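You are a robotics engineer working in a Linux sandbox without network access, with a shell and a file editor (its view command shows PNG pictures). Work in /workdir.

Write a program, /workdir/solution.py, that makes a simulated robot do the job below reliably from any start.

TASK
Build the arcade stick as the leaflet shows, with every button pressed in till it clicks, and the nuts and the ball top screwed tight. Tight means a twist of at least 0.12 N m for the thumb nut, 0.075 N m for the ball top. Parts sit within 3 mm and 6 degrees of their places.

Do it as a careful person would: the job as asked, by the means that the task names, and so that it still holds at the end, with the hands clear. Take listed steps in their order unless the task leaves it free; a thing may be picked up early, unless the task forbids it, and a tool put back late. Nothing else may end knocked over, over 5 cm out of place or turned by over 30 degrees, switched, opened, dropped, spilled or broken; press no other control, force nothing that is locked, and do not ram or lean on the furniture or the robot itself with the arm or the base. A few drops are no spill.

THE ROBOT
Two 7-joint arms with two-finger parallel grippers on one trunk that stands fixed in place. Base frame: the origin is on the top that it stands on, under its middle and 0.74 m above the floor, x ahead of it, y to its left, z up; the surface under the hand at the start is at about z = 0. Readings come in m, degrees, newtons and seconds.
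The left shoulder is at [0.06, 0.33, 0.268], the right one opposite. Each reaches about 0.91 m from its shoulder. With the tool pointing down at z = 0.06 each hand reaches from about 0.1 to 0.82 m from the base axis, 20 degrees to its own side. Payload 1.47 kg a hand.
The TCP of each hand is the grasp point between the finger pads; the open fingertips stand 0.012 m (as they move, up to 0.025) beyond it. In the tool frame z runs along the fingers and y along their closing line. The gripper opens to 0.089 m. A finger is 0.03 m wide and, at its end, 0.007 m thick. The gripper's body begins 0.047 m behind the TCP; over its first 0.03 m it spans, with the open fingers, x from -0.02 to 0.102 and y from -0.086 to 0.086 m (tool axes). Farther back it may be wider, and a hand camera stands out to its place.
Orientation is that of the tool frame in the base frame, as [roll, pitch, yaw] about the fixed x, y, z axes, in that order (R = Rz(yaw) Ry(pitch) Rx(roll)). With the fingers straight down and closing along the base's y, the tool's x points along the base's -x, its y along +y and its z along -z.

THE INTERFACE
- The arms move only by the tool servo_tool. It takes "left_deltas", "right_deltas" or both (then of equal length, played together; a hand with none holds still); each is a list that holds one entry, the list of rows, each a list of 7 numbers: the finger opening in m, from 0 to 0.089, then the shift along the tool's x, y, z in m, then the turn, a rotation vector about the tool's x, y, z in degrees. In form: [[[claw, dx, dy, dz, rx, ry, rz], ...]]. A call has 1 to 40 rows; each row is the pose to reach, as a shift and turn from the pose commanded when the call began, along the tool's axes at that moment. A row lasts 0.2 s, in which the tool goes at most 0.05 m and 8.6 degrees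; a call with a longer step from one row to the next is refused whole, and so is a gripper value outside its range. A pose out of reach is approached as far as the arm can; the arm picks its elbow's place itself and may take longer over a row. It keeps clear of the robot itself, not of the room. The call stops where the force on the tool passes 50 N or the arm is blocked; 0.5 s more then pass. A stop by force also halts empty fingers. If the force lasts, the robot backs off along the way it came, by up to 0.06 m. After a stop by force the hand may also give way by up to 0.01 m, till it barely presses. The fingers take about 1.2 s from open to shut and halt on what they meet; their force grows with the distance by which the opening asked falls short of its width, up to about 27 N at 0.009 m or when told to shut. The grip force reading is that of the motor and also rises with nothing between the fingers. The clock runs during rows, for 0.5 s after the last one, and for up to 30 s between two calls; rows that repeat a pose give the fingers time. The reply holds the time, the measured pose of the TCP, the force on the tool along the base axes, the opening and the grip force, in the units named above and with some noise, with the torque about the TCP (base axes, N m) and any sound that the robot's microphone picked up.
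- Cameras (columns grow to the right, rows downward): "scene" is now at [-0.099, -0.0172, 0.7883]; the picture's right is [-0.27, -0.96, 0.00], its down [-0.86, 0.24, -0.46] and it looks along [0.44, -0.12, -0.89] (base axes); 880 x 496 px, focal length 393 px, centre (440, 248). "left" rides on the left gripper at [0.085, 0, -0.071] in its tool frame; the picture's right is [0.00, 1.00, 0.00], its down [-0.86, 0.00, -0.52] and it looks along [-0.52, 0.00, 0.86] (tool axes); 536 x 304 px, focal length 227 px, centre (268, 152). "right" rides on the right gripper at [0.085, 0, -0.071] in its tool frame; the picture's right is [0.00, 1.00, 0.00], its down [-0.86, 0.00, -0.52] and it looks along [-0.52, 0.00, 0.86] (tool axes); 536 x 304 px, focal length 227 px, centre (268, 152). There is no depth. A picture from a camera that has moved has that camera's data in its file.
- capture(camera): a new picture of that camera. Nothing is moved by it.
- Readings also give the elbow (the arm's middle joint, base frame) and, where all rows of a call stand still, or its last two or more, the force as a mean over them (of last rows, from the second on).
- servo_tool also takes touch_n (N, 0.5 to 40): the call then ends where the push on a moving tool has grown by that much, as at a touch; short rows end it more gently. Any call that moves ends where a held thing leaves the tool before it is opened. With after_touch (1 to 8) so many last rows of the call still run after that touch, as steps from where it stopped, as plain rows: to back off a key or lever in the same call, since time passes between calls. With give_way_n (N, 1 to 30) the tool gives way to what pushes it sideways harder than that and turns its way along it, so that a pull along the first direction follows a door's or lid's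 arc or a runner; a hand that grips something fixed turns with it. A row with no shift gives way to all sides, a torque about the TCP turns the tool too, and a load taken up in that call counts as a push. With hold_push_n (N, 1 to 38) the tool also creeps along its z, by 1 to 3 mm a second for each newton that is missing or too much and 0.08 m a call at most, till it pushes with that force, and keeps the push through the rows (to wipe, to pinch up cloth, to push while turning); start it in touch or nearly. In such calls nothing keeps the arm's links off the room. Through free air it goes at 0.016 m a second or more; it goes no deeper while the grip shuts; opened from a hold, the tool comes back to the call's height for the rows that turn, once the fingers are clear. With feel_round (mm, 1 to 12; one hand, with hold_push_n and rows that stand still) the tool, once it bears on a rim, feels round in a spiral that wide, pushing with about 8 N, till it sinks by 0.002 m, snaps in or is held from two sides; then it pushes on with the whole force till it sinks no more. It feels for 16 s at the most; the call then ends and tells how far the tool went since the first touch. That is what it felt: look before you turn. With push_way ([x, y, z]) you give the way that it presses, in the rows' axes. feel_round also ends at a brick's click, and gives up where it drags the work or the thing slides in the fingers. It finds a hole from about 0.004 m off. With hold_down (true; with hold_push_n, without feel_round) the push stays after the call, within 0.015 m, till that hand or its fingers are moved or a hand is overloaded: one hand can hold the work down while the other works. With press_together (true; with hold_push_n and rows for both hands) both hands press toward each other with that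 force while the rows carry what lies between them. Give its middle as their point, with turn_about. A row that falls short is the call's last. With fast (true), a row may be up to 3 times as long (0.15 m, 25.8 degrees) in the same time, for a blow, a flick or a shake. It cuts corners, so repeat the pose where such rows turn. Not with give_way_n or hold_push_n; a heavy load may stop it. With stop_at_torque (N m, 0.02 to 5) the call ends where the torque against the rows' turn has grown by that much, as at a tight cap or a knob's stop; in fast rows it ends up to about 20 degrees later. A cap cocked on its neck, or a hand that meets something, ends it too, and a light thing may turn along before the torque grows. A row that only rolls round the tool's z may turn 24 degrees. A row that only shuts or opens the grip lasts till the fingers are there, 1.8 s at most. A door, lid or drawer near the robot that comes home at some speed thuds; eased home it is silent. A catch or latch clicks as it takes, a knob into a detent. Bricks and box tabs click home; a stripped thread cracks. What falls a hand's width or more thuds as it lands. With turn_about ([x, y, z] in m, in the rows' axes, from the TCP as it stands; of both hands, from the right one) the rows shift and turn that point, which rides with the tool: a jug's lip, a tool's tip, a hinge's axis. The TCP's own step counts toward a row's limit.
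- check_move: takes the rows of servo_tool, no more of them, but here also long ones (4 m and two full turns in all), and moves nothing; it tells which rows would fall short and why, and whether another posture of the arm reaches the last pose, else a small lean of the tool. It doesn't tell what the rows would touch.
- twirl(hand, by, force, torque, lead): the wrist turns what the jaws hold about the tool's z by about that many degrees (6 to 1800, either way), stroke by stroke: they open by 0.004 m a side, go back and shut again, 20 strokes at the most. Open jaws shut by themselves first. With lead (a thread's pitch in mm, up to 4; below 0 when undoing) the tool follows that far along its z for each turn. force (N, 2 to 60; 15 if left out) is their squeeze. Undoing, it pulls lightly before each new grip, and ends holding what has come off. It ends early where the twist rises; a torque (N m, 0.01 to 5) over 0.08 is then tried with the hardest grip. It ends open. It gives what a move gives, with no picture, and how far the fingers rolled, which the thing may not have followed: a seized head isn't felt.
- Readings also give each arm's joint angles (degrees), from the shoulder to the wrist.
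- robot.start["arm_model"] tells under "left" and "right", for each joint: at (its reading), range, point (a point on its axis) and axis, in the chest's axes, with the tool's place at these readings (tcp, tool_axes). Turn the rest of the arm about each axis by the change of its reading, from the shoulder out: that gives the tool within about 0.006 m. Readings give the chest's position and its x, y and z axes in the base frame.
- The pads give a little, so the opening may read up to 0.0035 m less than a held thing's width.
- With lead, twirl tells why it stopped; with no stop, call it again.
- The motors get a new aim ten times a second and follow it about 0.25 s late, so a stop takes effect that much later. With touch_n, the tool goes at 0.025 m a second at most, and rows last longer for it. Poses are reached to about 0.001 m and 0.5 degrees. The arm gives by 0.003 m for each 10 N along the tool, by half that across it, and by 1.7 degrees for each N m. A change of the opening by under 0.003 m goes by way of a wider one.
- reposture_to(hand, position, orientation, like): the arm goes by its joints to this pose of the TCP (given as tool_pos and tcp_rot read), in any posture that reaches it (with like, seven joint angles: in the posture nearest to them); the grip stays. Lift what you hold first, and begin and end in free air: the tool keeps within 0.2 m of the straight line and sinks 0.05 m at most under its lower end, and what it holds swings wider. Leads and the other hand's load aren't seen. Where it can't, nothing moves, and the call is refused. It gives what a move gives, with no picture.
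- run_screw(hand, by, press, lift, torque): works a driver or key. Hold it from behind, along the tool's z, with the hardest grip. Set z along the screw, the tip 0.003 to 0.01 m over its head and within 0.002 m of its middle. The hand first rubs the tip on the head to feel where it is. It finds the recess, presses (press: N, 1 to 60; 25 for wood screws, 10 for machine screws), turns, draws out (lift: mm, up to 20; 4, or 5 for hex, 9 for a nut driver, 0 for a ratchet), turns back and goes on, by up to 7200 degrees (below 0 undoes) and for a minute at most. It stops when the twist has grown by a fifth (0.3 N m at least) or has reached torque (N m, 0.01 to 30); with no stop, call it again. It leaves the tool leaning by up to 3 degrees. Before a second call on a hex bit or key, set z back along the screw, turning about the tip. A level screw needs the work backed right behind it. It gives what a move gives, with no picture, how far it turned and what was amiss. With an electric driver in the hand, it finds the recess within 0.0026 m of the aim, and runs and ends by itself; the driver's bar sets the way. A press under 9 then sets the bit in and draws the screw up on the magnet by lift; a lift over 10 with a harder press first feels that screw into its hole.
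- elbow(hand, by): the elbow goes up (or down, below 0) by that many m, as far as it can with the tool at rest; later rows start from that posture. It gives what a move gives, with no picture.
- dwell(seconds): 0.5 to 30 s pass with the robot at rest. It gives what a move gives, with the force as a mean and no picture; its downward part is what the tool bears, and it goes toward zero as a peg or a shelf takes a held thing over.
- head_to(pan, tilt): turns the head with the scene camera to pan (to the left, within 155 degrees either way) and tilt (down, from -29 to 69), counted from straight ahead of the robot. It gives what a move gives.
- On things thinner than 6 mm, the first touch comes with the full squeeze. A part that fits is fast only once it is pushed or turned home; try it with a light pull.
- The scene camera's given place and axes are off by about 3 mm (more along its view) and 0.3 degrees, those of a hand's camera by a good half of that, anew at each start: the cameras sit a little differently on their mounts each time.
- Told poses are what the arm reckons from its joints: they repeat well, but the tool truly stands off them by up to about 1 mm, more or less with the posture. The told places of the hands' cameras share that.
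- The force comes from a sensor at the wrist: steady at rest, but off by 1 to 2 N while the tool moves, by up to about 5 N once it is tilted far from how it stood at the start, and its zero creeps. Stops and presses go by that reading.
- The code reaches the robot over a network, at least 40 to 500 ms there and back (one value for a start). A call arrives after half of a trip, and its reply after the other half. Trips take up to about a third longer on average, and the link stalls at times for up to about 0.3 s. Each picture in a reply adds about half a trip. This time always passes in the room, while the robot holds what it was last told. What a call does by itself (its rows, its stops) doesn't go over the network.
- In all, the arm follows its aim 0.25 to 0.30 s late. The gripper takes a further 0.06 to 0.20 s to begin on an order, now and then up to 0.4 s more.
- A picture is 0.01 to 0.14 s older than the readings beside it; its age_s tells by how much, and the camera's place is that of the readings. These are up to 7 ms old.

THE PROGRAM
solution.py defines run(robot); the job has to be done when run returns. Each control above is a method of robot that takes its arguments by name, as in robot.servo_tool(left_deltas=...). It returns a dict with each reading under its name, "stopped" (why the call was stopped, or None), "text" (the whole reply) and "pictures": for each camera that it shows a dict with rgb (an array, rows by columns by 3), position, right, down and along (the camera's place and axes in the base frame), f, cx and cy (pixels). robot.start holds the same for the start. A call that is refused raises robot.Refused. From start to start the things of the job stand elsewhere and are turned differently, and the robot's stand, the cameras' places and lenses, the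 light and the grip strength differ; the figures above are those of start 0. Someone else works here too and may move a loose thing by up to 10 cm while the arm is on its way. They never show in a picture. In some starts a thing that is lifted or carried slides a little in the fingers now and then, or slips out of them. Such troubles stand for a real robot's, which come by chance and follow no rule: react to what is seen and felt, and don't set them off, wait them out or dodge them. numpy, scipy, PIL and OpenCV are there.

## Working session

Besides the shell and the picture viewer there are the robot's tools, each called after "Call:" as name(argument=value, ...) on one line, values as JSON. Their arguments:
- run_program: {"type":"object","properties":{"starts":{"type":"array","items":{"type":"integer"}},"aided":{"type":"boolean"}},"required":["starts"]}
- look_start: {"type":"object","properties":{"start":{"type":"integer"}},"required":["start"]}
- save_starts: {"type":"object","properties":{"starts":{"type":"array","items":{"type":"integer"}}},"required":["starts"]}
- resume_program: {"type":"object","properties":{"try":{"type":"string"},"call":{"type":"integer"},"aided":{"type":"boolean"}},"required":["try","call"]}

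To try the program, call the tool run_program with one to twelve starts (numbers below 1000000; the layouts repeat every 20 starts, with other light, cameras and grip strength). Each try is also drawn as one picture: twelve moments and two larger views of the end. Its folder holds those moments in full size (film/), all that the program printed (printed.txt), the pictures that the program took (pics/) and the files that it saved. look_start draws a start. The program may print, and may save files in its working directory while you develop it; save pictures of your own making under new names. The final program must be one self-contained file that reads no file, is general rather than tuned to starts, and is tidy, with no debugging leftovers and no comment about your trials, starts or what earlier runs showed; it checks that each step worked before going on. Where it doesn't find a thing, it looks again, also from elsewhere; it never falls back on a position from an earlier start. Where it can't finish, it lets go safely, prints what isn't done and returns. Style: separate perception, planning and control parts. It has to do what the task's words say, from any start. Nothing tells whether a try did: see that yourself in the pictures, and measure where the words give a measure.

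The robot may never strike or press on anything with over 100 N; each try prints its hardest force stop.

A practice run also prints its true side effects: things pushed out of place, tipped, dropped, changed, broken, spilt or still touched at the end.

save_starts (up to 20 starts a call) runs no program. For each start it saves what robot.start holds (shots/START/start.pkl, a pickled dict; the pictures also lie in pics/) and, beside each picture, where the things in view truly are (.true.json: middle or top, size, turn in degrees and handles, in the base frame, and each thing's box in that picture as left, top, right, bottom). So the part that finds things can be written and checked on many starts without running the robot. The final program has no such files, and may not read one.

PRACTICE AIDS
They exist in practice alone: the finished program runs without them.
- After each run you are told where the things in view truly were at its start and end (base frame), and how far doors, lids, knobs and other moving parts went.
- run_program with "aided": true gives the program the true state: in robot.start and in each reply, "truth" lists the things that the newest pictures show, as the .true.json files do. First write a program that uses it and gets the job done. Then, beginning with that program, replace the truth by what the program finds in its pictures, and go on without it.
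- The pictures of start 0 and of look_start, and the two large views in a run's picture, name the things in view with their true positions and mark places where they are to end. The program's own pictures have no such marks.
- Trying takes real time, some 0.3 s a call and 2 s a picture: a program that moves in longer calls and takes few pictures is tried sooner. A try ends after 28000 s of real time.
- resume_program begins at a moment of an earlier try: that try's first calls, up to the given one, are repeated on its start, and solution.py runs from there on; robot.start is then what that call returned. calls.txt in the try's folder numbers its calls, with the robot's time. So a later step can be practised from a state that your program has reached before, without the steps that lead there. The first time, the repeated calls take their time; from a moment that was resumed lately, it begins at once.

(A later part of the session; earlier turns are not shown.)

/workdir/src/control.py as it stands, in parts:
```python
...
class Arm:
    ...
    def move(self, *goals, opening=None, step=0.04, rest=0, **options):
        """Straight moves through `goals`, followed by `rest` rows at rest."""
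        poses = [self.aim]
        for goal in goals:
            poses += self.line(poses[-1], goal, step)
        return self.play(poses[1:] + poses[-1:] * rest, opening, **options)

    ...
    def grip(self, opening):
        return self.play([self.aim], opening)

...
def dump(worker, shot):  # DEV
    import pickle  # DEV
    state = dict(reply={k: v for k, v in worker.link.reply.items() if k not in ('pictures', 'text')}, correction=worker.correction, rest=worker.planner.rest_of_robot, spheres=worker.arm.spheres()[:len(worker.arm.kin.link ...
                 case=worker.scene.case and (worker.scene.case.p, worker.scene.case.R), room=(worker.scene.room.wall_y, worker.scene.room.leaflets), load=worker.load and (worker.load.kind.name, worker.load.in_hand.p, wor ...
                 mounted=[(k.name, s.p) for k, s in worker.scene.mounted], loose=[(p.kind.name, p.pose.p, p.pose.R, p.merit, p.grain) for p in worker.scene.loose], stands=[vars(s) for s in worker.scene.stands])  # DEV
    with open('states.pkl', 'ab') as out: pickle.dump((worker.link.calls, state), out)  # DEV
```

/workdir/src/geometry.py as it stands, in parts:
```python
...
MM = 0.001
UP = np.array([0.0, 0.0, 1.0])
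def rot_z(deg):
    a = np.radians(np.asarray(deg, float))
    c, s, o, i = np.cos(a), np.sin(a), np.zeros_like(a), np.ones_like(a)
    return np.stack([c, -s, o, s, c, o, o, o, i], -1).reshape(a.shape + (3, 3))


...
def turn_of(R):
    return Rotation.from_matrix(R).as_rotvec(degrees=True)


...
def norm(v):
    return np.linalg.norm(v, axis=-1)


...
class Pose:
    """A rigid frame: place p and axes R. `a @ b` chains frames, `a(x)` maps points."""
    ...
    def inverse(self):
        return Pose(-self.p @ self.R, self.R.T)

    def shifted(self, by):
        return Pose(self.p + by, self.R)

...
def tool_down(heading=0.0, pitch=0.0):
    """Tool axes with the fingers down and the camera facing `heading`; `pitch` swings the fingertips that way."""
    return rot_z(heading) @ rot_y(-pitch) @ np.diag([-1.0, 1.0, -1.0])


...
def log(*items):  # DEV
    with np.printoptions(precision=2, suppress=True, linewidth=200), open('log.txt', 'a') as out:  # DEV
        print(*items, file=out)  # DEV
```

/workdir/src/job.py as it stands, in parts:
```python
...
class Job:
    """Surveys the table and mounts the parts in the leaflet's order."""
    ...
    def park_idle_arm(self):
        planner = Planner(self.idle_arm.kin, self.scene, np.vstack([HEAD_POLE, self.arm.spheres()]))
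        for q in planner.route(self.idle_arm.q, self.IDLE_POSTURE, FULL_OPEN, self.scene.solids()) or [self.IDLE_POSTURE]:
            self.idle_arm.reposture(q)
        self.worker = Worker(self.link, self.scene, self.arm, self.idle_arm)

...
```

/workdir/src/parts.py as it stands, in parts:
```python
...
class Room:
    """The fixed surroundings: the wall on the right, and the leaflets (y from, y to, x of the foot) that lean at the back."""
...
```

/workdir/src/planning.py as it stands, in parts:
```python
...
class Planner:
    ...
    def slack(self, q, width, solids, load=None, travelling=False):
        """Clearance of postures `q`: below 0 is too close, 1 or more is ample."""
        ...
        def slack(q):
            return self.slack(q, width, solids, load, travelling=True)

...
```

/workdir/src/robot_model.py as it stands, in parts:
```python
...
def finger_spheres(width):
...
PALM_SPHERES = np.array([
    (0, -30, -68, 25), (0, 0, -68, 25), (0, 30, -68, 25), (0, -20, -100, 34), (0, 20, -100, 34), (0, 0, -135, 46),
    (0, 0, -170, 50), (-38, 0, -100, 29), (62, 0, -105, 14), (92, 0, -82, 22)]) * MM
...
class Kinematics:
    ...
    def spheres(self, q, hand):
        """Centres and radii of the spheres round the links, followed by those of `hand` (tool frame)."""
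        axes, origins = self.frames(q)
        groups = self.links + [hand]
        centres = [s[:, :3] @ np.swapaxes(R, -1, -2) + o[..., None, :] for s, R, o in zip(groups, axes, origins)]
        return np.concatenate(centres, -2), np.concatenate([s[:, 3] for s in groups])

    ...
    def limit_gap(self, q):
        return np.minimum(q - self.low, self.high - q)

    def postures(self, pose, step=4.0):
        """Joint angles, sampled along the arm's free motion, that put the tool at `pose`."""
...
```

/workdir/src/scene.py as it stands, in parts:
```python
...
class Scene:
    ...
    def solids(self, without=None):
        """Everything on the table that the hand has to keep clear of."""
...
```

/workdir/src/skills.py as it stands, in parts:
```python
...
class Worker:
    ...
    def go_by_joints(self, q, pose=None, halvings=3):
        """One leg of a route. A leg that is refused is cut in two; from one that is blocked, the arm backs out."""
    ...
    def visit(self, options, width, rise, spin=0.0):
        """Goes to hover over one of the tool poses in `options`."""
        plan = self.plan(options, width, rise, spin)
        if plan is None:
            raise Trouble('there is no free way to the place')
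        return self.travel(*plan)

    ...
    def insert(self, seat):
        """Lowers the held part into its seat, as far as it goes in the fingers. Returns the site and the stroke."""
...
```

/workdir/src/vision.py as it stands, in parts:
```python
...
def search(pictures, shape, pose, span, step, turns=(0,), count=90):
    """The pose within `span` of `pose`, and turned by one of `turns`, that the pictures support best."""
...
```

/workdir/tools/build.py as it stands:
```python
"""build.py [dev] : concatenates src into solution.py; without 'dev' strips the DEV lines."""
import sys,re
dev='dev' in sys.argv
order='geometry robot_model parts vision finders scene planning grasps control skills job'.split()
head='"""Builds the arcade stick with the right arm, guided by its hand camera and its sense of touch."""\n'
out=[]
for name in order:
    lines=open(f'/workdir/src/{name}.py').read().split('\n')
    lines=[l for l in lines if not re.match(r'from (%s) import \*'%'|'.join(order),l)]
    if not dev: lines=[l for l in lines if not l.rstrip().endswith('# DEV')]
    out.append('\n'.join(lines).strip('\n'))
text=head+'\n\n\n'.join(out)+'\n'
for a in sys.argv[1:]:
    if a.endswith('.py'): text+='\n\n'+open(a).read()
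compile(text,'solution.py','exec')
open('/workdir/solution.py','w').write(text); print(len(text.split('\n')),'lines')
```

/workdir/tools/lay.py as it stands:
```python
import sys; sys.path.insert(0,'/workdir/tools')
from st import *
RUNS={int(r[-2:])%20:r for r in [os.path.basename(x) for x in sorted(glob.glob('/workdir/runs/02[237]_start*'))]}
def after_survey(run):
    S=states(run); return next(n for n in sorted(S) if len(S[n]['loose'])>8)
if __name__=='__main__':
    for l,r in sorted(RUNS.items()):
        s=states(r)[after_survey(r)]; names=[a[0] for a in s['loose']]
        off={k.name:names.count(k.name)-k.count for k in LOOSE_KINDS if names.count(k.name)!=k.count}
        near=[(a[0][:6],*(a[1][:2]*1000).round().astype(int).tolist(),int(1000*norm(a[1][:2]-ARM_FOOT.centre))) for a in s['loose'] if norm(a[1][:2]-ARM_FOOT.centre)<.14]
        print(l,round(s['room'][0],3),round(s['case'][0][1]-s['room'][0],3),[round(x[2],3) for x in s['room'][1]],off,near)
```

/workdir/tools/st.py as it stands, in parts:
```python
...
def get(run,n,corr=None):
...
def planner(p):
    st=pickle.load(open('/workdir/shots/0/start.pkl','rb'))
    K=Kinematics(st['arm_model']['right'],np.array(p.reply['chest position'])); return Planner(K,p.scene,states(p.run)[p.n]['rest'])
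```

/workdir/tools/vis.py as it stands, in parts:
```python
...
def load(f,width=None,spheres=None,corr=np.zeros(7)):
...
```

```bash
cd /workdir && mkdir -p exp && cat > exp/probe.py <<'E'
def run(robot):
    import pickle
    job=Job(robot); job.park_idle_arm(); w=job.worker; arm=job.arm; K=arm.kin
    job.scene.room=Room(-0.77,[(-1,1,.5)])
    base=np.array([.06,-.33,0]); out=[]
    arm.grip(.047)
    def rows(poses):
        back=arm.aim.inverse()
        return [[[.047,*map(float,back(p.p)),*map(float,turn_of(back.R@p.R))] for p in poses]]
    d=rot_z(-30)@np.array([1.,0,0])
    for heading,pitch in ((150,48),(150,58),(150,35),(150,20),(-30,-58),(-30,-48),(-30,-35),(-30,-20),(-30,0),(60,0)):
        R=tool_down(heading,pitch)
        try: w.visit([(Pose(base+r*d+.17*UP,R),10*r) for r in (.15,.18,.22,.26)],.047,0.)
        except (Trouble,robot.Refused) as e: log('no',heading,pitch,e); continue
        for z in (.02,.05,.09,.13):
            p0=Pose(arm.aim.p*(1,1,0)+z*UP,R)
            t=robot.check_move(right_deltas=rows([p0,Pose(base+.04*d+z*UP,R)]))['text']
            log('A',heading,pitch,z,arm.q.round(),[l for l in t.split('\n') if not l.startswith(('left_','right_','chest','head','time'))])
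    rng=np.random.default_rng(1)
    for k in range(16):
        d=rot_z(rng.uniform(-30,30))@np.array([1.,0,0]); R=tool_down(rng.uniform(0,360),rng.choice([0,0,-20,20]))
        pose=Pose(base+.33*d+.125*UP,R); Q=K.postures(pose); Q=Q[(K.limit_gap(Q)>15).all(1)&(Q[:,5]>15)&(np.abs(Q[:,1])<58)]
        if not len(Q): continue
        Q=Q[w.planner.slack(Q,.047,[])>.5]
        if not len(Q): continue
        q=Q[rng.integers(len(Q))]
        try:
            route=w.planner.route(arm.q,q,.047,job.scene.solids())
            for x in route: w.go_by_joints(x)
        except Exception as e: log('no',e); continue
        a=arm.aim
        arm.move(a.shifted(-.24*d),step=.02)
        log('B',arm.q.round(1).tolist(),arm.pose.p/MM); out.append((arm.q,job.link.reply['text']))
        arm.aim=arm.pose; arm.move(a,step=.03)
    pickle.dump(out,open('probe.pkl','wb'))
E
python3 tools/build.py dev exp/probe.py
```

```text
2016 lines
```

Call:
run_program(starts=[2])

```text
start 2: the program ran to its end; ended at 226 s after 121 calls; force stops 0; side effects: none; picture: runs/029_start2/film.png
truly, at the start (base frame, m): encoder board middle [0.478, -0.355, 0.006], turned 58.0 degrees; lever unit middle [0.419, -0.246, 0.042], turned -180.0 degrees; control panel middle [0.224, -0.145, 0.014], turned 2.0 degrees; shaft sleeve middle [0.501, -0.682, 0.019], turned -95.0 degrees; dust washer middle [0.399, -0.172, 0.011], turned 83.0 degrees; thumb nut middle [0.422, -0.488, 0.008], turned -49.0 degrees; thumb nut middle [0.409, -0.577, 0.008], turned -176.0 degrees; thumb nut middle [0.409, -0.725, 0.008], turned 112.0 degrees; thumb nut middle [0.463, -0.461, 0.008], turned 11.0 degrees; orange button middle [0.323, -0.719, 0.014], turned 92.0 degrees; orange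 button middle [0.291, -0.629, 0.014], turned -143.0 degrees; orange button middle [0.202, -0.723, 0.014], turned 25.0 degrees; teal button middle [0.2, -0.642, 0.014], turned -86.0 degrees; teal button middle [0.007, -0.629, 0.014], turned -70.0 degrees; teal button middle [0.124, -0.677, 0.014], turned 138.0 degrees; white button middle [0.155, -0.272, 0.014], turned 99.0 degrees
truly, at the end (base frame, m): encoder board middle [0.478, -0.355, 0.006], turned 58.0 degrees; lever unit middle [0.419, -0.246, 0.042], turned -180.0 degrees; control panel middle [0.224, -0.145, 0.014], turned 2.0 degrees; dust washer middle [0.399, -0.172, 0.011], turned 83.0 degrees; thumb nut middle [0.422, -0.488, 0.008], turned -49.0 degrees; thumb nut middle [0.409, -0.577, 0.008], turned -176.0 degrees; thumb nut middle [0.463, -0.461, 0.008], turned 11.0 degrees; orange button middle [0.291, -0.629, 0.014], turned -143.0 degrees; orange button middle [0.202, -0.723, 0.014], turned 25.0 degrees; teal button middle [0.2, -0.642, 0.014], turned -86.0 degrees; teal button middle [0.007, -0.629, 0.014], turned -70.0 degrees; teal button middle [0.124, -0.677, 0.014], turned 138.0 degrees; white button middle [0.155, -0.272, 0.014], turned 99.0 degrees; white button middle [0.254, -0.562, 0.014], turned -170.0 degrees; ball top middle [0.504, -0.61, 0.016], turned -145.0 degrees; arcade stick case middle [0.265, -0.38, 0.031], turned -90.0 degrees
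```

```bash
cd /workdir && cut -c1-330 runs/029_start2/log.txt | sed 's/right hand out of reach, approached as far as the arm can//' | head -90
```

```text
A 150 48 0.02 [-46. -15.  15. 147.   2.  96.  -3.] ["right hand would fall short: row 2 (row 2: the arm would meet the robot's body; short by 0.049 m and 0.0 degrees; no clear posture reaches the last pose from here)"]
A 150 48 0.05 [-46. -15.  15. 147.   2.  96.  -3.] ["right hand would fall short: row 2 (row 2: the arm would meet the robot's body; short by 0.069 m and 0.0 degrees; no clear posture reaches the last pose from here)"]
A 150 48 0.09 [-46. -15.  15. 147.   2.  96.  -3.] ["right hand would fall short: row 2 (row 2: the arm would meet the robot's body; short by 0.069 m and 0.0 degrees; no clear posture reaches the last pose from here)"]
A 150 48 0.13 [-46. -15.  15. 147.   2.  96.  -3.] ["right hand would fall short: row 2 (row 2: the arm would meet the robot's body; short by 0.058 m and 0.0 degrees; no clear posture reaches the last pose from here)"]
A 150 58 0.02 [-29.  -5.  -1. 142.  -0. 101.   0.] ["right hand would fall short: row 2 (row 2: the arm would meet the robot's body; short by 0.049 m and 0.0 degrees; no clear posture reaches the last pose from here)"]
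A 150 58 0.05 [-29.  -5.  -1. 142.  -0. 101.   0.] ["right hand would fall short: row 2 (row 2: the arm would meet the robot's body; short by 0.069 m and 0.0 degrees; no clear posture reaches the last pose from here)"]
A 150 58 0.09 [-29.  -5.  -1. 142.  -0. 101.   0.] ["right hand would fall short: row 2 (row 2: the arm would meet the robot's body; short by 0.067 m and 0.0 degrees; no clear posture reaches the last pose from here)"]
A 150 58 0.13 [-29.  -5.  -1. 142.  -0. 101.   0.] ["right hand would fall short: row 2 (row 2: the arm would meet the robot's body; short by 0.058 m and 0.0 degrees; no clear posture reaches the last pose from here)"]
A 150 35 0.02 [-29. -29.  -1. 154.  -0.  90.   0.] ["right hand would fall short: row 2 (row 2: the arm would meet the robot's body; short by 0.05 m and 0.0 degrees; no clear posture reaches the last pose from here)"]
A 150 35 0.05 [-29. -29.  -1. 154.  -0.  90.   0.] ["right hand would fall short: row 2 (row 2: the arm would meet the robot's body; short by 0.067 m and 0.0 degrees; no clear posture reaches the last pose from here)"]
A 150 35 0.09 [-29. -29.  -1. 154.  -0.  90.   0.] ["right hand would fall short: row 2 (row 2: the arm would meet the robot's body; short by 0.067 m and 0.0 degrees; no clear posture reaches the last pose from here)"]
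A 150 35 0.13 [-29. -29.  -1. 154.  -0.  90.   0.] ["right hand would fall short: row 2 (row 2: the arm would meet the robot's body; short by 0.055 m and 0.0 degrees; no clear posture reaches the last pose from here)"]
A 150 20 0.02 [-29. -47.  -1. 163.  -0.  84.   1.] ["right hand would fall short: row 2 (row 2: the arm would meet the robot's body; short by 0.058 m and 0.0 degrees; no clear posture reaches the last pose from here)"]
A 150 20 0.05 [-29. -47.  -1. 163.  -0.  84.   1.] ['right hand would fall short: row 2 (row 2: joint 4 at its end (1 is at the shoulder); short by 0.072 m and 0.0 degrees; no clear posture reaches the last pose from here)']
A 150 20 0.09 [-29. -47.  -1. 163.  -0.  84.   1.] ["right hand would fall short: row 2 (row 2: the arm would meet the robot's body; short by 0.063 m and 0.0 degrees; no clear posture reaches the last pose from here)"]
A 150 20 0.13 [-29. -47.  -1. 163.  -0.  84.   1.] ["right hand would fall short: row 2 (row 2: the arm would meet the robot's body; short by 0.052 m and 0.0 degrees; no clear posture reaches the last pose from here)"]
A -30 -58 0.02 [  55.  -36.  -82.  141.  -15.  105. -151.] ["right hand would fall short: row 2 (row 2: the arm would meet the robot's body; short by 0.049 m and 0.0 degrees; no clear posture reaches the last pose from here)"]
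A -30 -58 0.05 [  55.  -36.  -82.  141.  -15.  105. -151.] ["right hand would fall short: row 2 (row 2: the arm would meet the robot's body; short by 0.069 m and 0.0 degrees; no clear posture reaches the last pose from here)"]
A -30 -58 0.09 [  55.  -36.  -82.  141.  -15.  105. -151.] ["right hand would fall short: row 2 (row 2: the arm would meet the robot's body; short by 0.067 m and 0.0 degrees; no clear posture reaches the last pose from here)"]
A -30 -58 0.13 [  55.  -36.  -82.  141.  -15.  105. -151.] ["right hand would fall short: row 2 (row 2: the arm would meet the robot's body; short by 0.058 m and 0.0 degrees; no clear posture reaches the last pose from here)"]
A -30 -48 0.02 [  40.  -37.  -66.  146.  -16.  100. -152.] ["right hand would fall short: row 2 (row 2: the arm would meet the robot's body; short by 0.05 m and 0.0 degrees; no clear posture reaches the last pose from here)"]
A -30 -48 0.05 [  40.  -37.  -66.  146.  -16.  100. -152.] ["right hand would fall short: row 2 (row 2: the arm would meet the robot's body; short by 0.069 m and 0.0 degrees; no clear posture reaches the last pose from here)"]
A -30 -48 0.09 [  40.  -37.  -66.  146.  -16.  100. -152.] ["right hand would fall short: row 2 (row 2: the arm would meet the robot's body; short by 0.069 m and 0.0 degrees; no clear posture reaches the last pose from here)"]
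A -30 -48 0.13 [  40.  -37.  -66.  146.  -16.  100. -152.] ["right hand would fall short: row 2 (row 2: the arm would meet the robot's body; short by 0.058 m and 0.0 degrees; no clear posture reaches the last pose from here)"]
A -30 -35 0.02 [  24.  -44.  -50.  153.  -19.   95. -152.] ["right hand would fall short: row 2 (row 2: the arm would meet the robot's body; short by 0.075 m and 0.0 degrees; no clear posture reaches the last pose from here)"]
A -30 -35 0.05 [  24.  -44.  -50.  153.  -19.   95. -152.] ["right hand would fall short: row 2 (row 2: the arm would meet the robot's body; short by 0.075 m and 0.0 degrees; no clear posture reaches the last pose from here)"]
A -30 -35 0.09 [  24.  -44.  -50.  153.  -19.   95. -152.] ["right hand would fall short: row 2 (row 2: the arm would meet the robot's body; short by 0.069 m and 0.0 degrees; no clear posture reaches the last pose from here)"]
A -30 -35 0.13 [  24.  -44.  -50.  153.  -19.   95. -152.] ["right hand would fall short: row 2 (row 2: the arm would meet the robot's body; short by 0.078 m and 0.0 degrees; no clear posture reaches the last pose from here)"]
A -30 -20 0.02 [  16.  -51.  -41.  157.  -23.   88. -152.] ["right hand would fall short: row 2 (row 2: the arm would meet the robot's body; short by 0.107 m and 0.0 degrees; no clear posture reaches the last pose from here)"]
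A -30 -20 0.05 [  16.  -51.  -41.  157.  -23.   88. -152.] ["right hand would fall short: row 2 (row 2: the arm would meet the robot's body; short by 0.107 m and 0.0 degrees; no clear posture reaches the last pose from here)"]
A -30 -20 0.09 [  16.  -51.  -41.  157.  -23.   88. -152.] ["right hand would fall short: row 2 (row 2: the arm would meet the robot's body; short by 0.101 m and 0.0 degrees; no clear posture reaches the last pose from here)"]
A -30 -20 0.13 [  16.  -51.  -41.  157.  -23.   88. -152.] ["right hand would fall short: row 2 (row 2: the arm would meet the robot's body; short by 0.108 m and 0.0 degrees; no clear posture reaches the last pose from here)"]
A -30 0 0.02 [  12.  -51.  -39.  159.  -32.   68. -152.] ['right hand would fall short: row 2 (row 2: joint 4 at its end (1 is at the shoulder); short by 0.143 m and 0.0 degrees; no clear posture reaches the last pose from here)']
A -30 0 0.05 [  12.  -51.  -39.  159.  -32.   68. -152.] ["right hand would fall short: row 2 (row 2: the arm would meet the robot's body; short by 0.149 m and 0.0 degrees; no clear posture reaches the last pose from here)"]
A -30 0 0.09 [  12.  -51.  -39.  159.  -32.   68. -152.] ["right hand would fall short: row 2 (row 2: the arm would meet the robot's body; short by 0.136 m and 0.0 degrees; no clear posture reaches the last pose from here)"]
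A -30 0 0.13 [  12.  -51.  -39.  159.  -32.   68. -152.] ["right hand would fall short: row 2 (row 2: the arm would meet the robot's body; short by 0.135 m and 0.0 degrees; no clear posture reaches the last pose from here)"]
A 60 0 0.02 [-24. -53.  -6. 167.  -6.  66.  95.] ["right hand would fall short: row 2 (row 2: the arm would meet the robot's body; short by 0.141 m and 0.0 degrees; no clear posture reaches the last pose from here)"]
A 60 0 0.05 [-24. -53.  -6. 167.  -6.  66.  95.] ['right hand would fall short: row 2 (row 2: joint 4 at its end (1 is at the shoulder); short by 0.132 m and 0.0 degrees; no clear posture reaches the last pose from here)']
A 60 0 0.09 [-24. -53.  -6. 167.  -6.  66.  95.] ['right hand would fall short: row 2 (row 2: joint 2, 4 at its end (1 is at the shoulder); short by 0.108 m and 0.0 degrees; no clear posture reaches the last pose from here)']
A 60 0 0.13 [-24. -53.  -6. 167.  -6.  66.  95.] ["right hand would fall short: row 2 (row 2: the arm would meet the robot's body; short by 0.101 m and 0.0 degrees; no clear posture reaches the last pose from here)"]
     # 16 servo_tool 47.7 [": row 9 (row 9: the arm would meet the robot's body; short by 0.02 m and 0.0 degrees)"] [-0.3 -0.1 -0.1]
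B [-156.4, 73.2, 151.9, 178.5, -27.8, 74.6, -139.1] [ 229.9 -327.9  125.3]
     # 23 servo_tool 66.1 [": row 10 (row 10: the arm would meet the robot's body; short by 0.011 m and 0.0 degrees)"] [-0.1  0.1  0.1]
B [141.2, 83.9, -144.4, 177.8, 45.6, 102.8, 30.7] [ 185.3 -265.8  124.2]
     # 29 servo_tool 79.9 [': row 10 (row 10: joint 2, 4 at its end (1 is at the shoulder); short by 0.021 m and 0.0 degrees)'] [ 0.  -0.2  0.3]
B [103.8, -115.9, -40.3, 181.2, -57.1, 128.8, 128.3] [ 202.  -278.1  126.3]
     # 32 servo_tool 89.7 [": row 10 (row 10: the arm would meet the robot's body; short by 0.019 m and 0.0 degrees)"] [ 0.2 -0.3 -0.4]
B [47.3, -105.3, -38.5, 181.2, -53.8, 118.1, -48.8] [ 191.4 -399.9  125.1]
     # 38 servo_tool 102.7 [": row 11 (row 11: the arm would meet the robot's body; short by 0.021 m and 0.0 degrees)"] [ 0.  -0.4 -0.2]
B [134.0, 102.1, -140.5, 181.1, 39.4, 101.2, -150.7] [ 189.4 -352.6  124.9]
     # 39 servo_tool 104.6 [": row 2 (row 2: the arm would meet the robot's body; short by 0.025 m and 0.0 degrees)"] [ 0.  -0.1  0. ]
     # 42 servo_tool 114.4 [": row 11 (row 11: the arm would meet the robot's body; short by 0.023 m and 0.0 degrees)"] [-0.2  0.   0. ]
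B [141.2, 101.1, -141.0, 181.1, 39.0, 100.3, 92.4] [ 192.  -336.8  125.2]
     # 46 servo_tool 125.0 [": row 11 (row 11: the arm would meet the robot's body; short by 0.023 m and 0.0 degrees)"] [-0.1  0.   0.2]
B [17.7, -101.0, -38.9, 181.1, -38.8, 100.2, 103.9] [ 185.8 -370.3  125.2]
     # 50 servo_tool 137.0 [": row 11 (row 11: the arm would meet the robot's body; short by 0.019 m and 0.0 degrees)"] [-0.2 -0.2  0.2]
B [24.6, -104.9, -40.3, 181.3, -40.2, 103.8, 31.0] [ 185.5 -359.1  124.5]
     # 53 servo_tool 144.5 [": row 11 (row 11: the arm would meet the robot's body; short by 0.011 m and 0.0 degrees)"] [ 0.   0.  -0.1]
B [70.7, -112.7, -42.7, 181.1, -42.5, 111.8, -9.4] [ 167.8 -274.   124.6]
     # 57 servo_tool 156.6 [": row 10 (row 10: the arm would meet the robot's body; short by 0.006 m and 0.0 degrees)"] [0.1 0.1 0.2]
B [19.3, -97.9, -38.1, 181.2, -37.8, 96.5, 142.3] [ 193.1 -361.8  124.4]
     # 60 servo_tool 164.7 [': row 11 (row 11: joint 4, 7 at its end (1 is at the shoulder); short by 0.021 m and 0.0 degrees)'] [-0.4  0.4  0.2]
B [35.8, -101.7, -38.1, 181.2, -38.0, 100.6, 174.7] [ 190.7 -328.   126. ]
     # 63 servo_tool 175.6 [": row 12 (row 12: the arm would meet the robot's body; short by 0.01 m and 0.0 degrees)"] [ 0.   0.2 -0.1]
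B [-9.0, -75.4, 40.9, 174.9, 25.8, 93.2, -45.4] [ 155.8 -300.9  124.7]
     # 68 servo_tool 188.3 [": row 12 (row 12: the arm would meet the robot's body; short by 0.02 m and 0.0 degrees)"] [ 0.2  0.1 -0.2]
B [130.1, 75.4, -136.8, 174.7, 25.7, 90.6, -55.1] [ 157.2 -381.1  124.8]
     # 73 servo_tool 202.8 [": row 11 (row 11: the arm would meet the robot's body; short by 0.02 m and 0.0 degrees)"] [ 0.4  0.2 -0.2]
B [-21.0, -73.2, 28.4, 179.4, 9.3, 80.7, -67.3] [ 177.3 -387.4  124.6]
     # 77 servo_tool 213.6 [": row 10 (row 10: the arm would meet the robot's body; short by 0.01 m and 0.0 degrees)"] [-0.4  0.2 -0.1]
B [36.2, -93.9, -35.3, 181.2, -35.3, 92.8, 123.3] [ 198.7 -315.4  125.1]
B [-21.5, -69.8, 26.6, 176.3, 18.3, 91.6, -22.7] [ 150.5 -328.7  124.7]
```

```bash
cd /workdir && cat > /tmp/a.py <<'E'
import sys; sys.path.insert(0,'/workdir/tools')
from st import *
p=get('028_start76',66); P=planner(p); K=P.kin
def gaps(q,width):
    hand=np.vstack([PALM_SPHERES,finger_spheres(width)]); c,r=K.spheres(q,hand)
    lo=np.r_[K.link_of,np.full(len(PALM_SPHERES),6),np.full(len(hand)-len(PALM_SPHERES),7)]
    out={}
    for a in range(4):
        for b in range(a+2,8):
            d=(norm(c[lo==a][:,None]-c[lo==b])-r[lo==a][:,None]-r[lo==b]).min()
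            if d<.045: out[a,b]=round(d*1000)
    return out
for q,t in pickle.load(open('/workdir/runs/029_start2/probe.pkl','rb')): print(q.round(),'body' in t,gaps(q,.047), round(float(P.slack(q,.047,[])),2))
E
python3 /tmp/a.py
cat > exp/probe.py <<'E'
def run(robot):
    import re
    job=Job(robot); job.park_idle_arm(); w=job.worker; arm=job.arm; K=arm.kin
    job.scene.room=Room(-0.77,[(-1,1,.5)])
    base=np.array([.06,-.33,0]); out=[]
    arm.grip(.047)
    def rows(poses,o):
        back=arm.aim.inverse()
        return [[[o,*map(float,back(p.p)),*map(float,turn_of(back.R@p.R))] for p in poses]]
    for az,dh,pitch,zs in ((-30,180,58,(.01,.02,.03,.04,.05,.06,.07,.09,.11,.13,.15,.17)),(-30,180,35,(.01,.02,.03,.05,.07,.11,.15)),(-30,0,-48,(.01,.02,.03,.05,.07,.11,.15)),(-30,150,48,(.02,.03,.07)),(-80,180,48,(.02,.03,.07,.13)),(30,180,48,(.02,.03,.07,.13))):
        d=rot_z(az)@np.array([1.,0,0]); R=tool_down(az+dh,pitch)
        try: w.visit([(Pose(base+r*d+.17*UP,R),10*r) for r in (.15,.18,.22,.26)],.047,0.)
        except (Trouble,robot.Refused) as e: log('no',az,pitch,e); continue
        res=[]
        for z in zs:
            rs=np.r_[.14,.12-.0013*np.arange(39)]
            t=robot.check_move(right_deltas=rows([Pose(base+r*d+z*UP,R) for r in rs],.047))['text']
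            m=re.search(r'fall short: rows? (\d+)',t)
            res.append((z,m and round(rs[int(m.group(1))-1]*1000,1)))
        log('A',az,dh,pitch,res, t[:400] if az==30 else '')
E
python3 tools/build.py dev exp/probe.py
```

```text
[-156.   73.  152.  178.  -28.   75. -139.] True {(0, 4): 38, (0, 5): 40, (0, 6): 18, (1, 3): 27, (1, 4): 32} 0.41
[ 141.   84. -144.  178.   46.  103.   31.] True {(0, 4): 24, (0, 6): 39, (0, 7): 21, (1, 3): 33} 0.61
[ 104. -116.  -40.  181.  -57.  129.  128.] False {(0, 4): 34, (0, 5): 21, (0, 6): 16, (0, 7): 37, (1, 3): 32} -0.67
[  47. -105.  -38.  181.  -54.  118.  -49.] True {(0, 4): 35, (0, 5): 22, (0, 6): 21, (0, 7): 31, (1, 3): 32} 0.53
[ 134.  102. -140.  181.   39.  101. -151.] True {(0, 4): 14, (0, 5): 32, (0, 6): 26, (0, 7): 21, (1, 3): 32} 0.29
[ 141.  101. -141.  181.   39.  100.   92.] True {(0, 4): 15, (0, 5): 32, (0, 6): 27, (0, 7): 33, (1, 3): 32} 0.3
[  18. -101.  -39.  181.  -39.  100.  104.] True {(0, 4): 35, (0, 5): 26, (0, 6): 27, (0, 7): 20, (1, 3): 32} 0.67
[  25. -105.  -40.  181.  -40.  104.   31.] True {(0, 4): 34, (0, 5): 24, (0, 6): 14, (1, 3): 32} 0.28
[  71. -113.  -43.  181.  -42.  112.   -9.] True {(0, 4): 34, (0, 5): 24, (0, 6): 15, (0, 7): 21, (1, 3): 32} -0.3
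[ 19. -98. -38. 181. -38.  96. 142.] True {(0, 4): 35, (0, 5): 26, (0, 6): 31, (0, 7): 23, (1, 3): 32} 0.69
[  36. -102.  -38.  181.  -38.  101.  175.] False {(0, 4): 35, (0, 5): 26, (0, 6): 16, (0, 7): 41, (1, 3): 32} 0.35
[ -9. -75.  41. 175.  26.  93. -45.] True {(0, 4): 40, (0, 5): 37, (0, 6): 16, (0, 7): 23, (1, 3): 22, (1, 4): 26} 0.34
[ 130.   75. -137.  175.   26.   91.  -55.] True {(0, 6): 30, (0, 7): 28, (1, 3): 33} -0.14
[-21. -73.  28. 179.   9.  81. -67.] True {(0, 4): 34, (0, 5): 29, (0, 6): 38, (0, 7): 21, (1, 3): 25, (1, 4): 29} 0.69
[ 36. -94. -35. 181. -35.  93. 123.] True {(0, 4): 35, (0, 5): 27, (0, 6): 35, (0, 7): 21, (1, 3): 32} 0.68
[-22. -70.  27. 176.  18.  92. -23.] False {(0, 6): 9, (0, 7): 24, (1, 3): 33, (1, 4): 40} 0.11
2001 lines
```

Call:
run_program(starts=[2])

```text
start 2: the program ran to its end; ended at 31 s after 45 calls; force stops 0; side effects: none; picture: runs/030_start2/film.png
truly, at the start (base frame, m): encoder board middle [0.478, -0.355, 0.006], turned 58.0 degrees; lever unit middle [0.419, -0.246, 0.042], turned -180.0 degrees; control panel middle [0.224, -0.145, 0.014], turned 2.0 degrees; shaft sleeve middle [0.501, -0.682, 0.019], turned -95.0 degrees; dust washer middle [0.399, -0.172, 0.011], turned 83.0 degrees; thumb nut middle [0.422, -0.488, 0.008], turned -49.0 degrees; thumb nut middle [0.409, -0.577, 0.008], turned -176.0 degrees; thumb nut middle [0.409, -0.725, 0.008], turned 112.0 degrees; thumb nut middle [0.463, -0.461, 0.008], turned 11.0 degrees; orange button middle [0.323, -0.719, 0.014], turned 92.0 degrees; orange button middle [0.291, -0.629, 0.014], turned -143.0 degrees; orange button middle [0.202, -0.723, 0.014], turned 25.0 degrees; teal button middle [0.2, -0.642, 0.014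], turned -86.0 degrees; teal button middle [0.007, -0.629, 0.014], turned -70.0 degrees; teal button middle [0.124, -0.677, 0.014], turned 138.0 degrees; white button middle [0.155, -0.272, 0.014], turned 99.0 degrees
truly, at the end (base frame, m): encoder board middle [0.478, -0.355, 0.006], turned 58.0 degrees; lever unit middle [0.419, -0.246, 0.042], turned -180.0 degrees; control panel middle [0.224, -0.145, 0.014], turned 2.0 degrees; shaft sleeve middle [0.501, -0.682, 0.019], turned -95.0 degrees; dust washer middle [0.399, -0.172, 0.011], turned 83.0 degrees; thumb nut middle [0.422, -0.488, 0.008], turned -49.0 degrees; thumb nut middle [0.409, -0.577, 0.008], turned -176.0 degrees; thumb nut middle [0.463, -0.461, 0.008], turned 11.0 degrees; orange button middle [0.202, -0.723, 0.014], turned 25.0 degrees; teal button middle [0.2, -0.642, 0.014], turned -86.0 degrees; teal button middle [0.007, -0.629, 0.014], turned -70.0 degrees; teal button middle [0.124, -0.677, 0.014], turned 138.0 degrees; white button middle [0.155, -0.272, 0.014], turned 99.0 degrees; white button middle [0.139, -0.482, 0.014], turned -106.0 degrees; ball top middle [0.504, -0.61, 0.016], turned -145.0 degrees; panel rest middle [0.224, -0.145, 0.006], turned 2.0 degrees
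```

```bash
cd /workdir && cut -c1-600 runs/030_start2/log.txt | sed 's/np.float64//g'
```

```text
A -30 180 58 [(0.01, None), (0.02, (84.9)), (0.03, (100.5)), (0.04, (104.4)), (0.05, (104.4)), (0.06, (104.4)), (0.07, (104.4)), (0.09, (103.1)), (0.11, (94.0)), (0.13, (94.0)), (0.15, (92.7)), (0.17, (90.1))] 
A -30 180 35 [(0.01, (79.7)), (0.02, (86.2)), (0.03, (92.7)), (0.05, (101.8)), (0.07, (101.8)), (0.11, (91.4)), (0.15, (91.4))] 
A -30 0 -48 [(0.01, (84.9)), (0.02, (86.2)), (0.03, (95.3)), (0.05, (104.4)), (0.07, (104.4)), (0.11, (92.7)), (0.15, (92.7))] 
A -30 150 48 [(0.02, (92.7)), (0.03, (104.4)), (0.07, (113.5))] 
A -80 180 48 [(0.02, (74.5)), (0.03, (84.9)), (0.07, (94.0)), (0.13, (90.1))] 
A 30 180 48 [(0.02, (84.9)), (0.03, (95.3)), (0.07, (104.4)), (0.13, (91.4))] right hand would fall short: row 24, 25, 26, 27, 28, 29, 30, 31, 32, 33, 34, 35, 36, 37, 38, 39, 40 (row 24: the arm would meet the robot's body; short by 0.004 m and 0.0 degrees; no clear posture reaches the last pose from here)
```

```bash
cd /workdir
cat tools/reach.py tools/par.sh
```

```text
import sys; sys.path.insert(0,'/workdir/tools')
from lay import *
def best(P,options,q0,width,solids,rise,load=None,spin=0):
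    for site in itertools.islice(P.sites(options,q0,width,solids,rise,load,spin),8):
        if P.route(q0,site.q,width,P.scene.solids(),load) is not None: return site
def layout(l,limit=5.0):
    run=RUNS[l]; p=get(run,after_survey(run)); P=planner(p); sc=p.scene; sc.room.wall_y=round(sc.case.p[1],2)-0.414
    q0=next(P.sites([(Pose(sc.case.p+(0.02,0.03,.17),tool_down(h)),0) for h in (150,180,210)],None,.04,[],0)).q
    out=[]
    for kind,spot in STEPS:
        own=[x for x in sc.candidates(kind) if x.kind is kind]
        if own:
            part=own[0]; h=HANDLING[kind]; w=h.width+h.play
            a=best(P,grasps(kind,part.pose,False),q0,w,sc.solids(part),.095)
            if a is None or a.cost>limit:
                b=best(P,grasps(kind,part.pose,True),q0,w,sc.solids(part),.095) if kind is not PANEL else None
                out.append(f"{kind.name[:6]}{(part.pose.p[:2]*1000).round().astype(int).tolist()} {a and round(a.cost,1)}{'f' if a and a.q[5]<15 else ''}/{b and round(b.cost,1)}{'f' if b and b.q[5]<15 else ''}")
            sc.take(part)
        sc.mounted.append((kind,seat_at(kind,spot)))
    print(l,'; '.join(out),flush=True)
if __name__=='__main__':
    for l in eval(sys.argv[1]): 
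        if l in RUNS: layout(l)
#!/bin/bash
export OMP_NUM_THREADS=1 OPENBLAS_NUM_THREADS=1
python3 /workdir/tools/$1 'range(0,20,2)' > /tmp/r0.txt 2>&1 & python3 /workdir/tools/$1 'range(1,20,2)' > /tmp/r1.txt 2>&1; wait; sort -n -s /tmp/r0.txt /tmp/r1.txt
```

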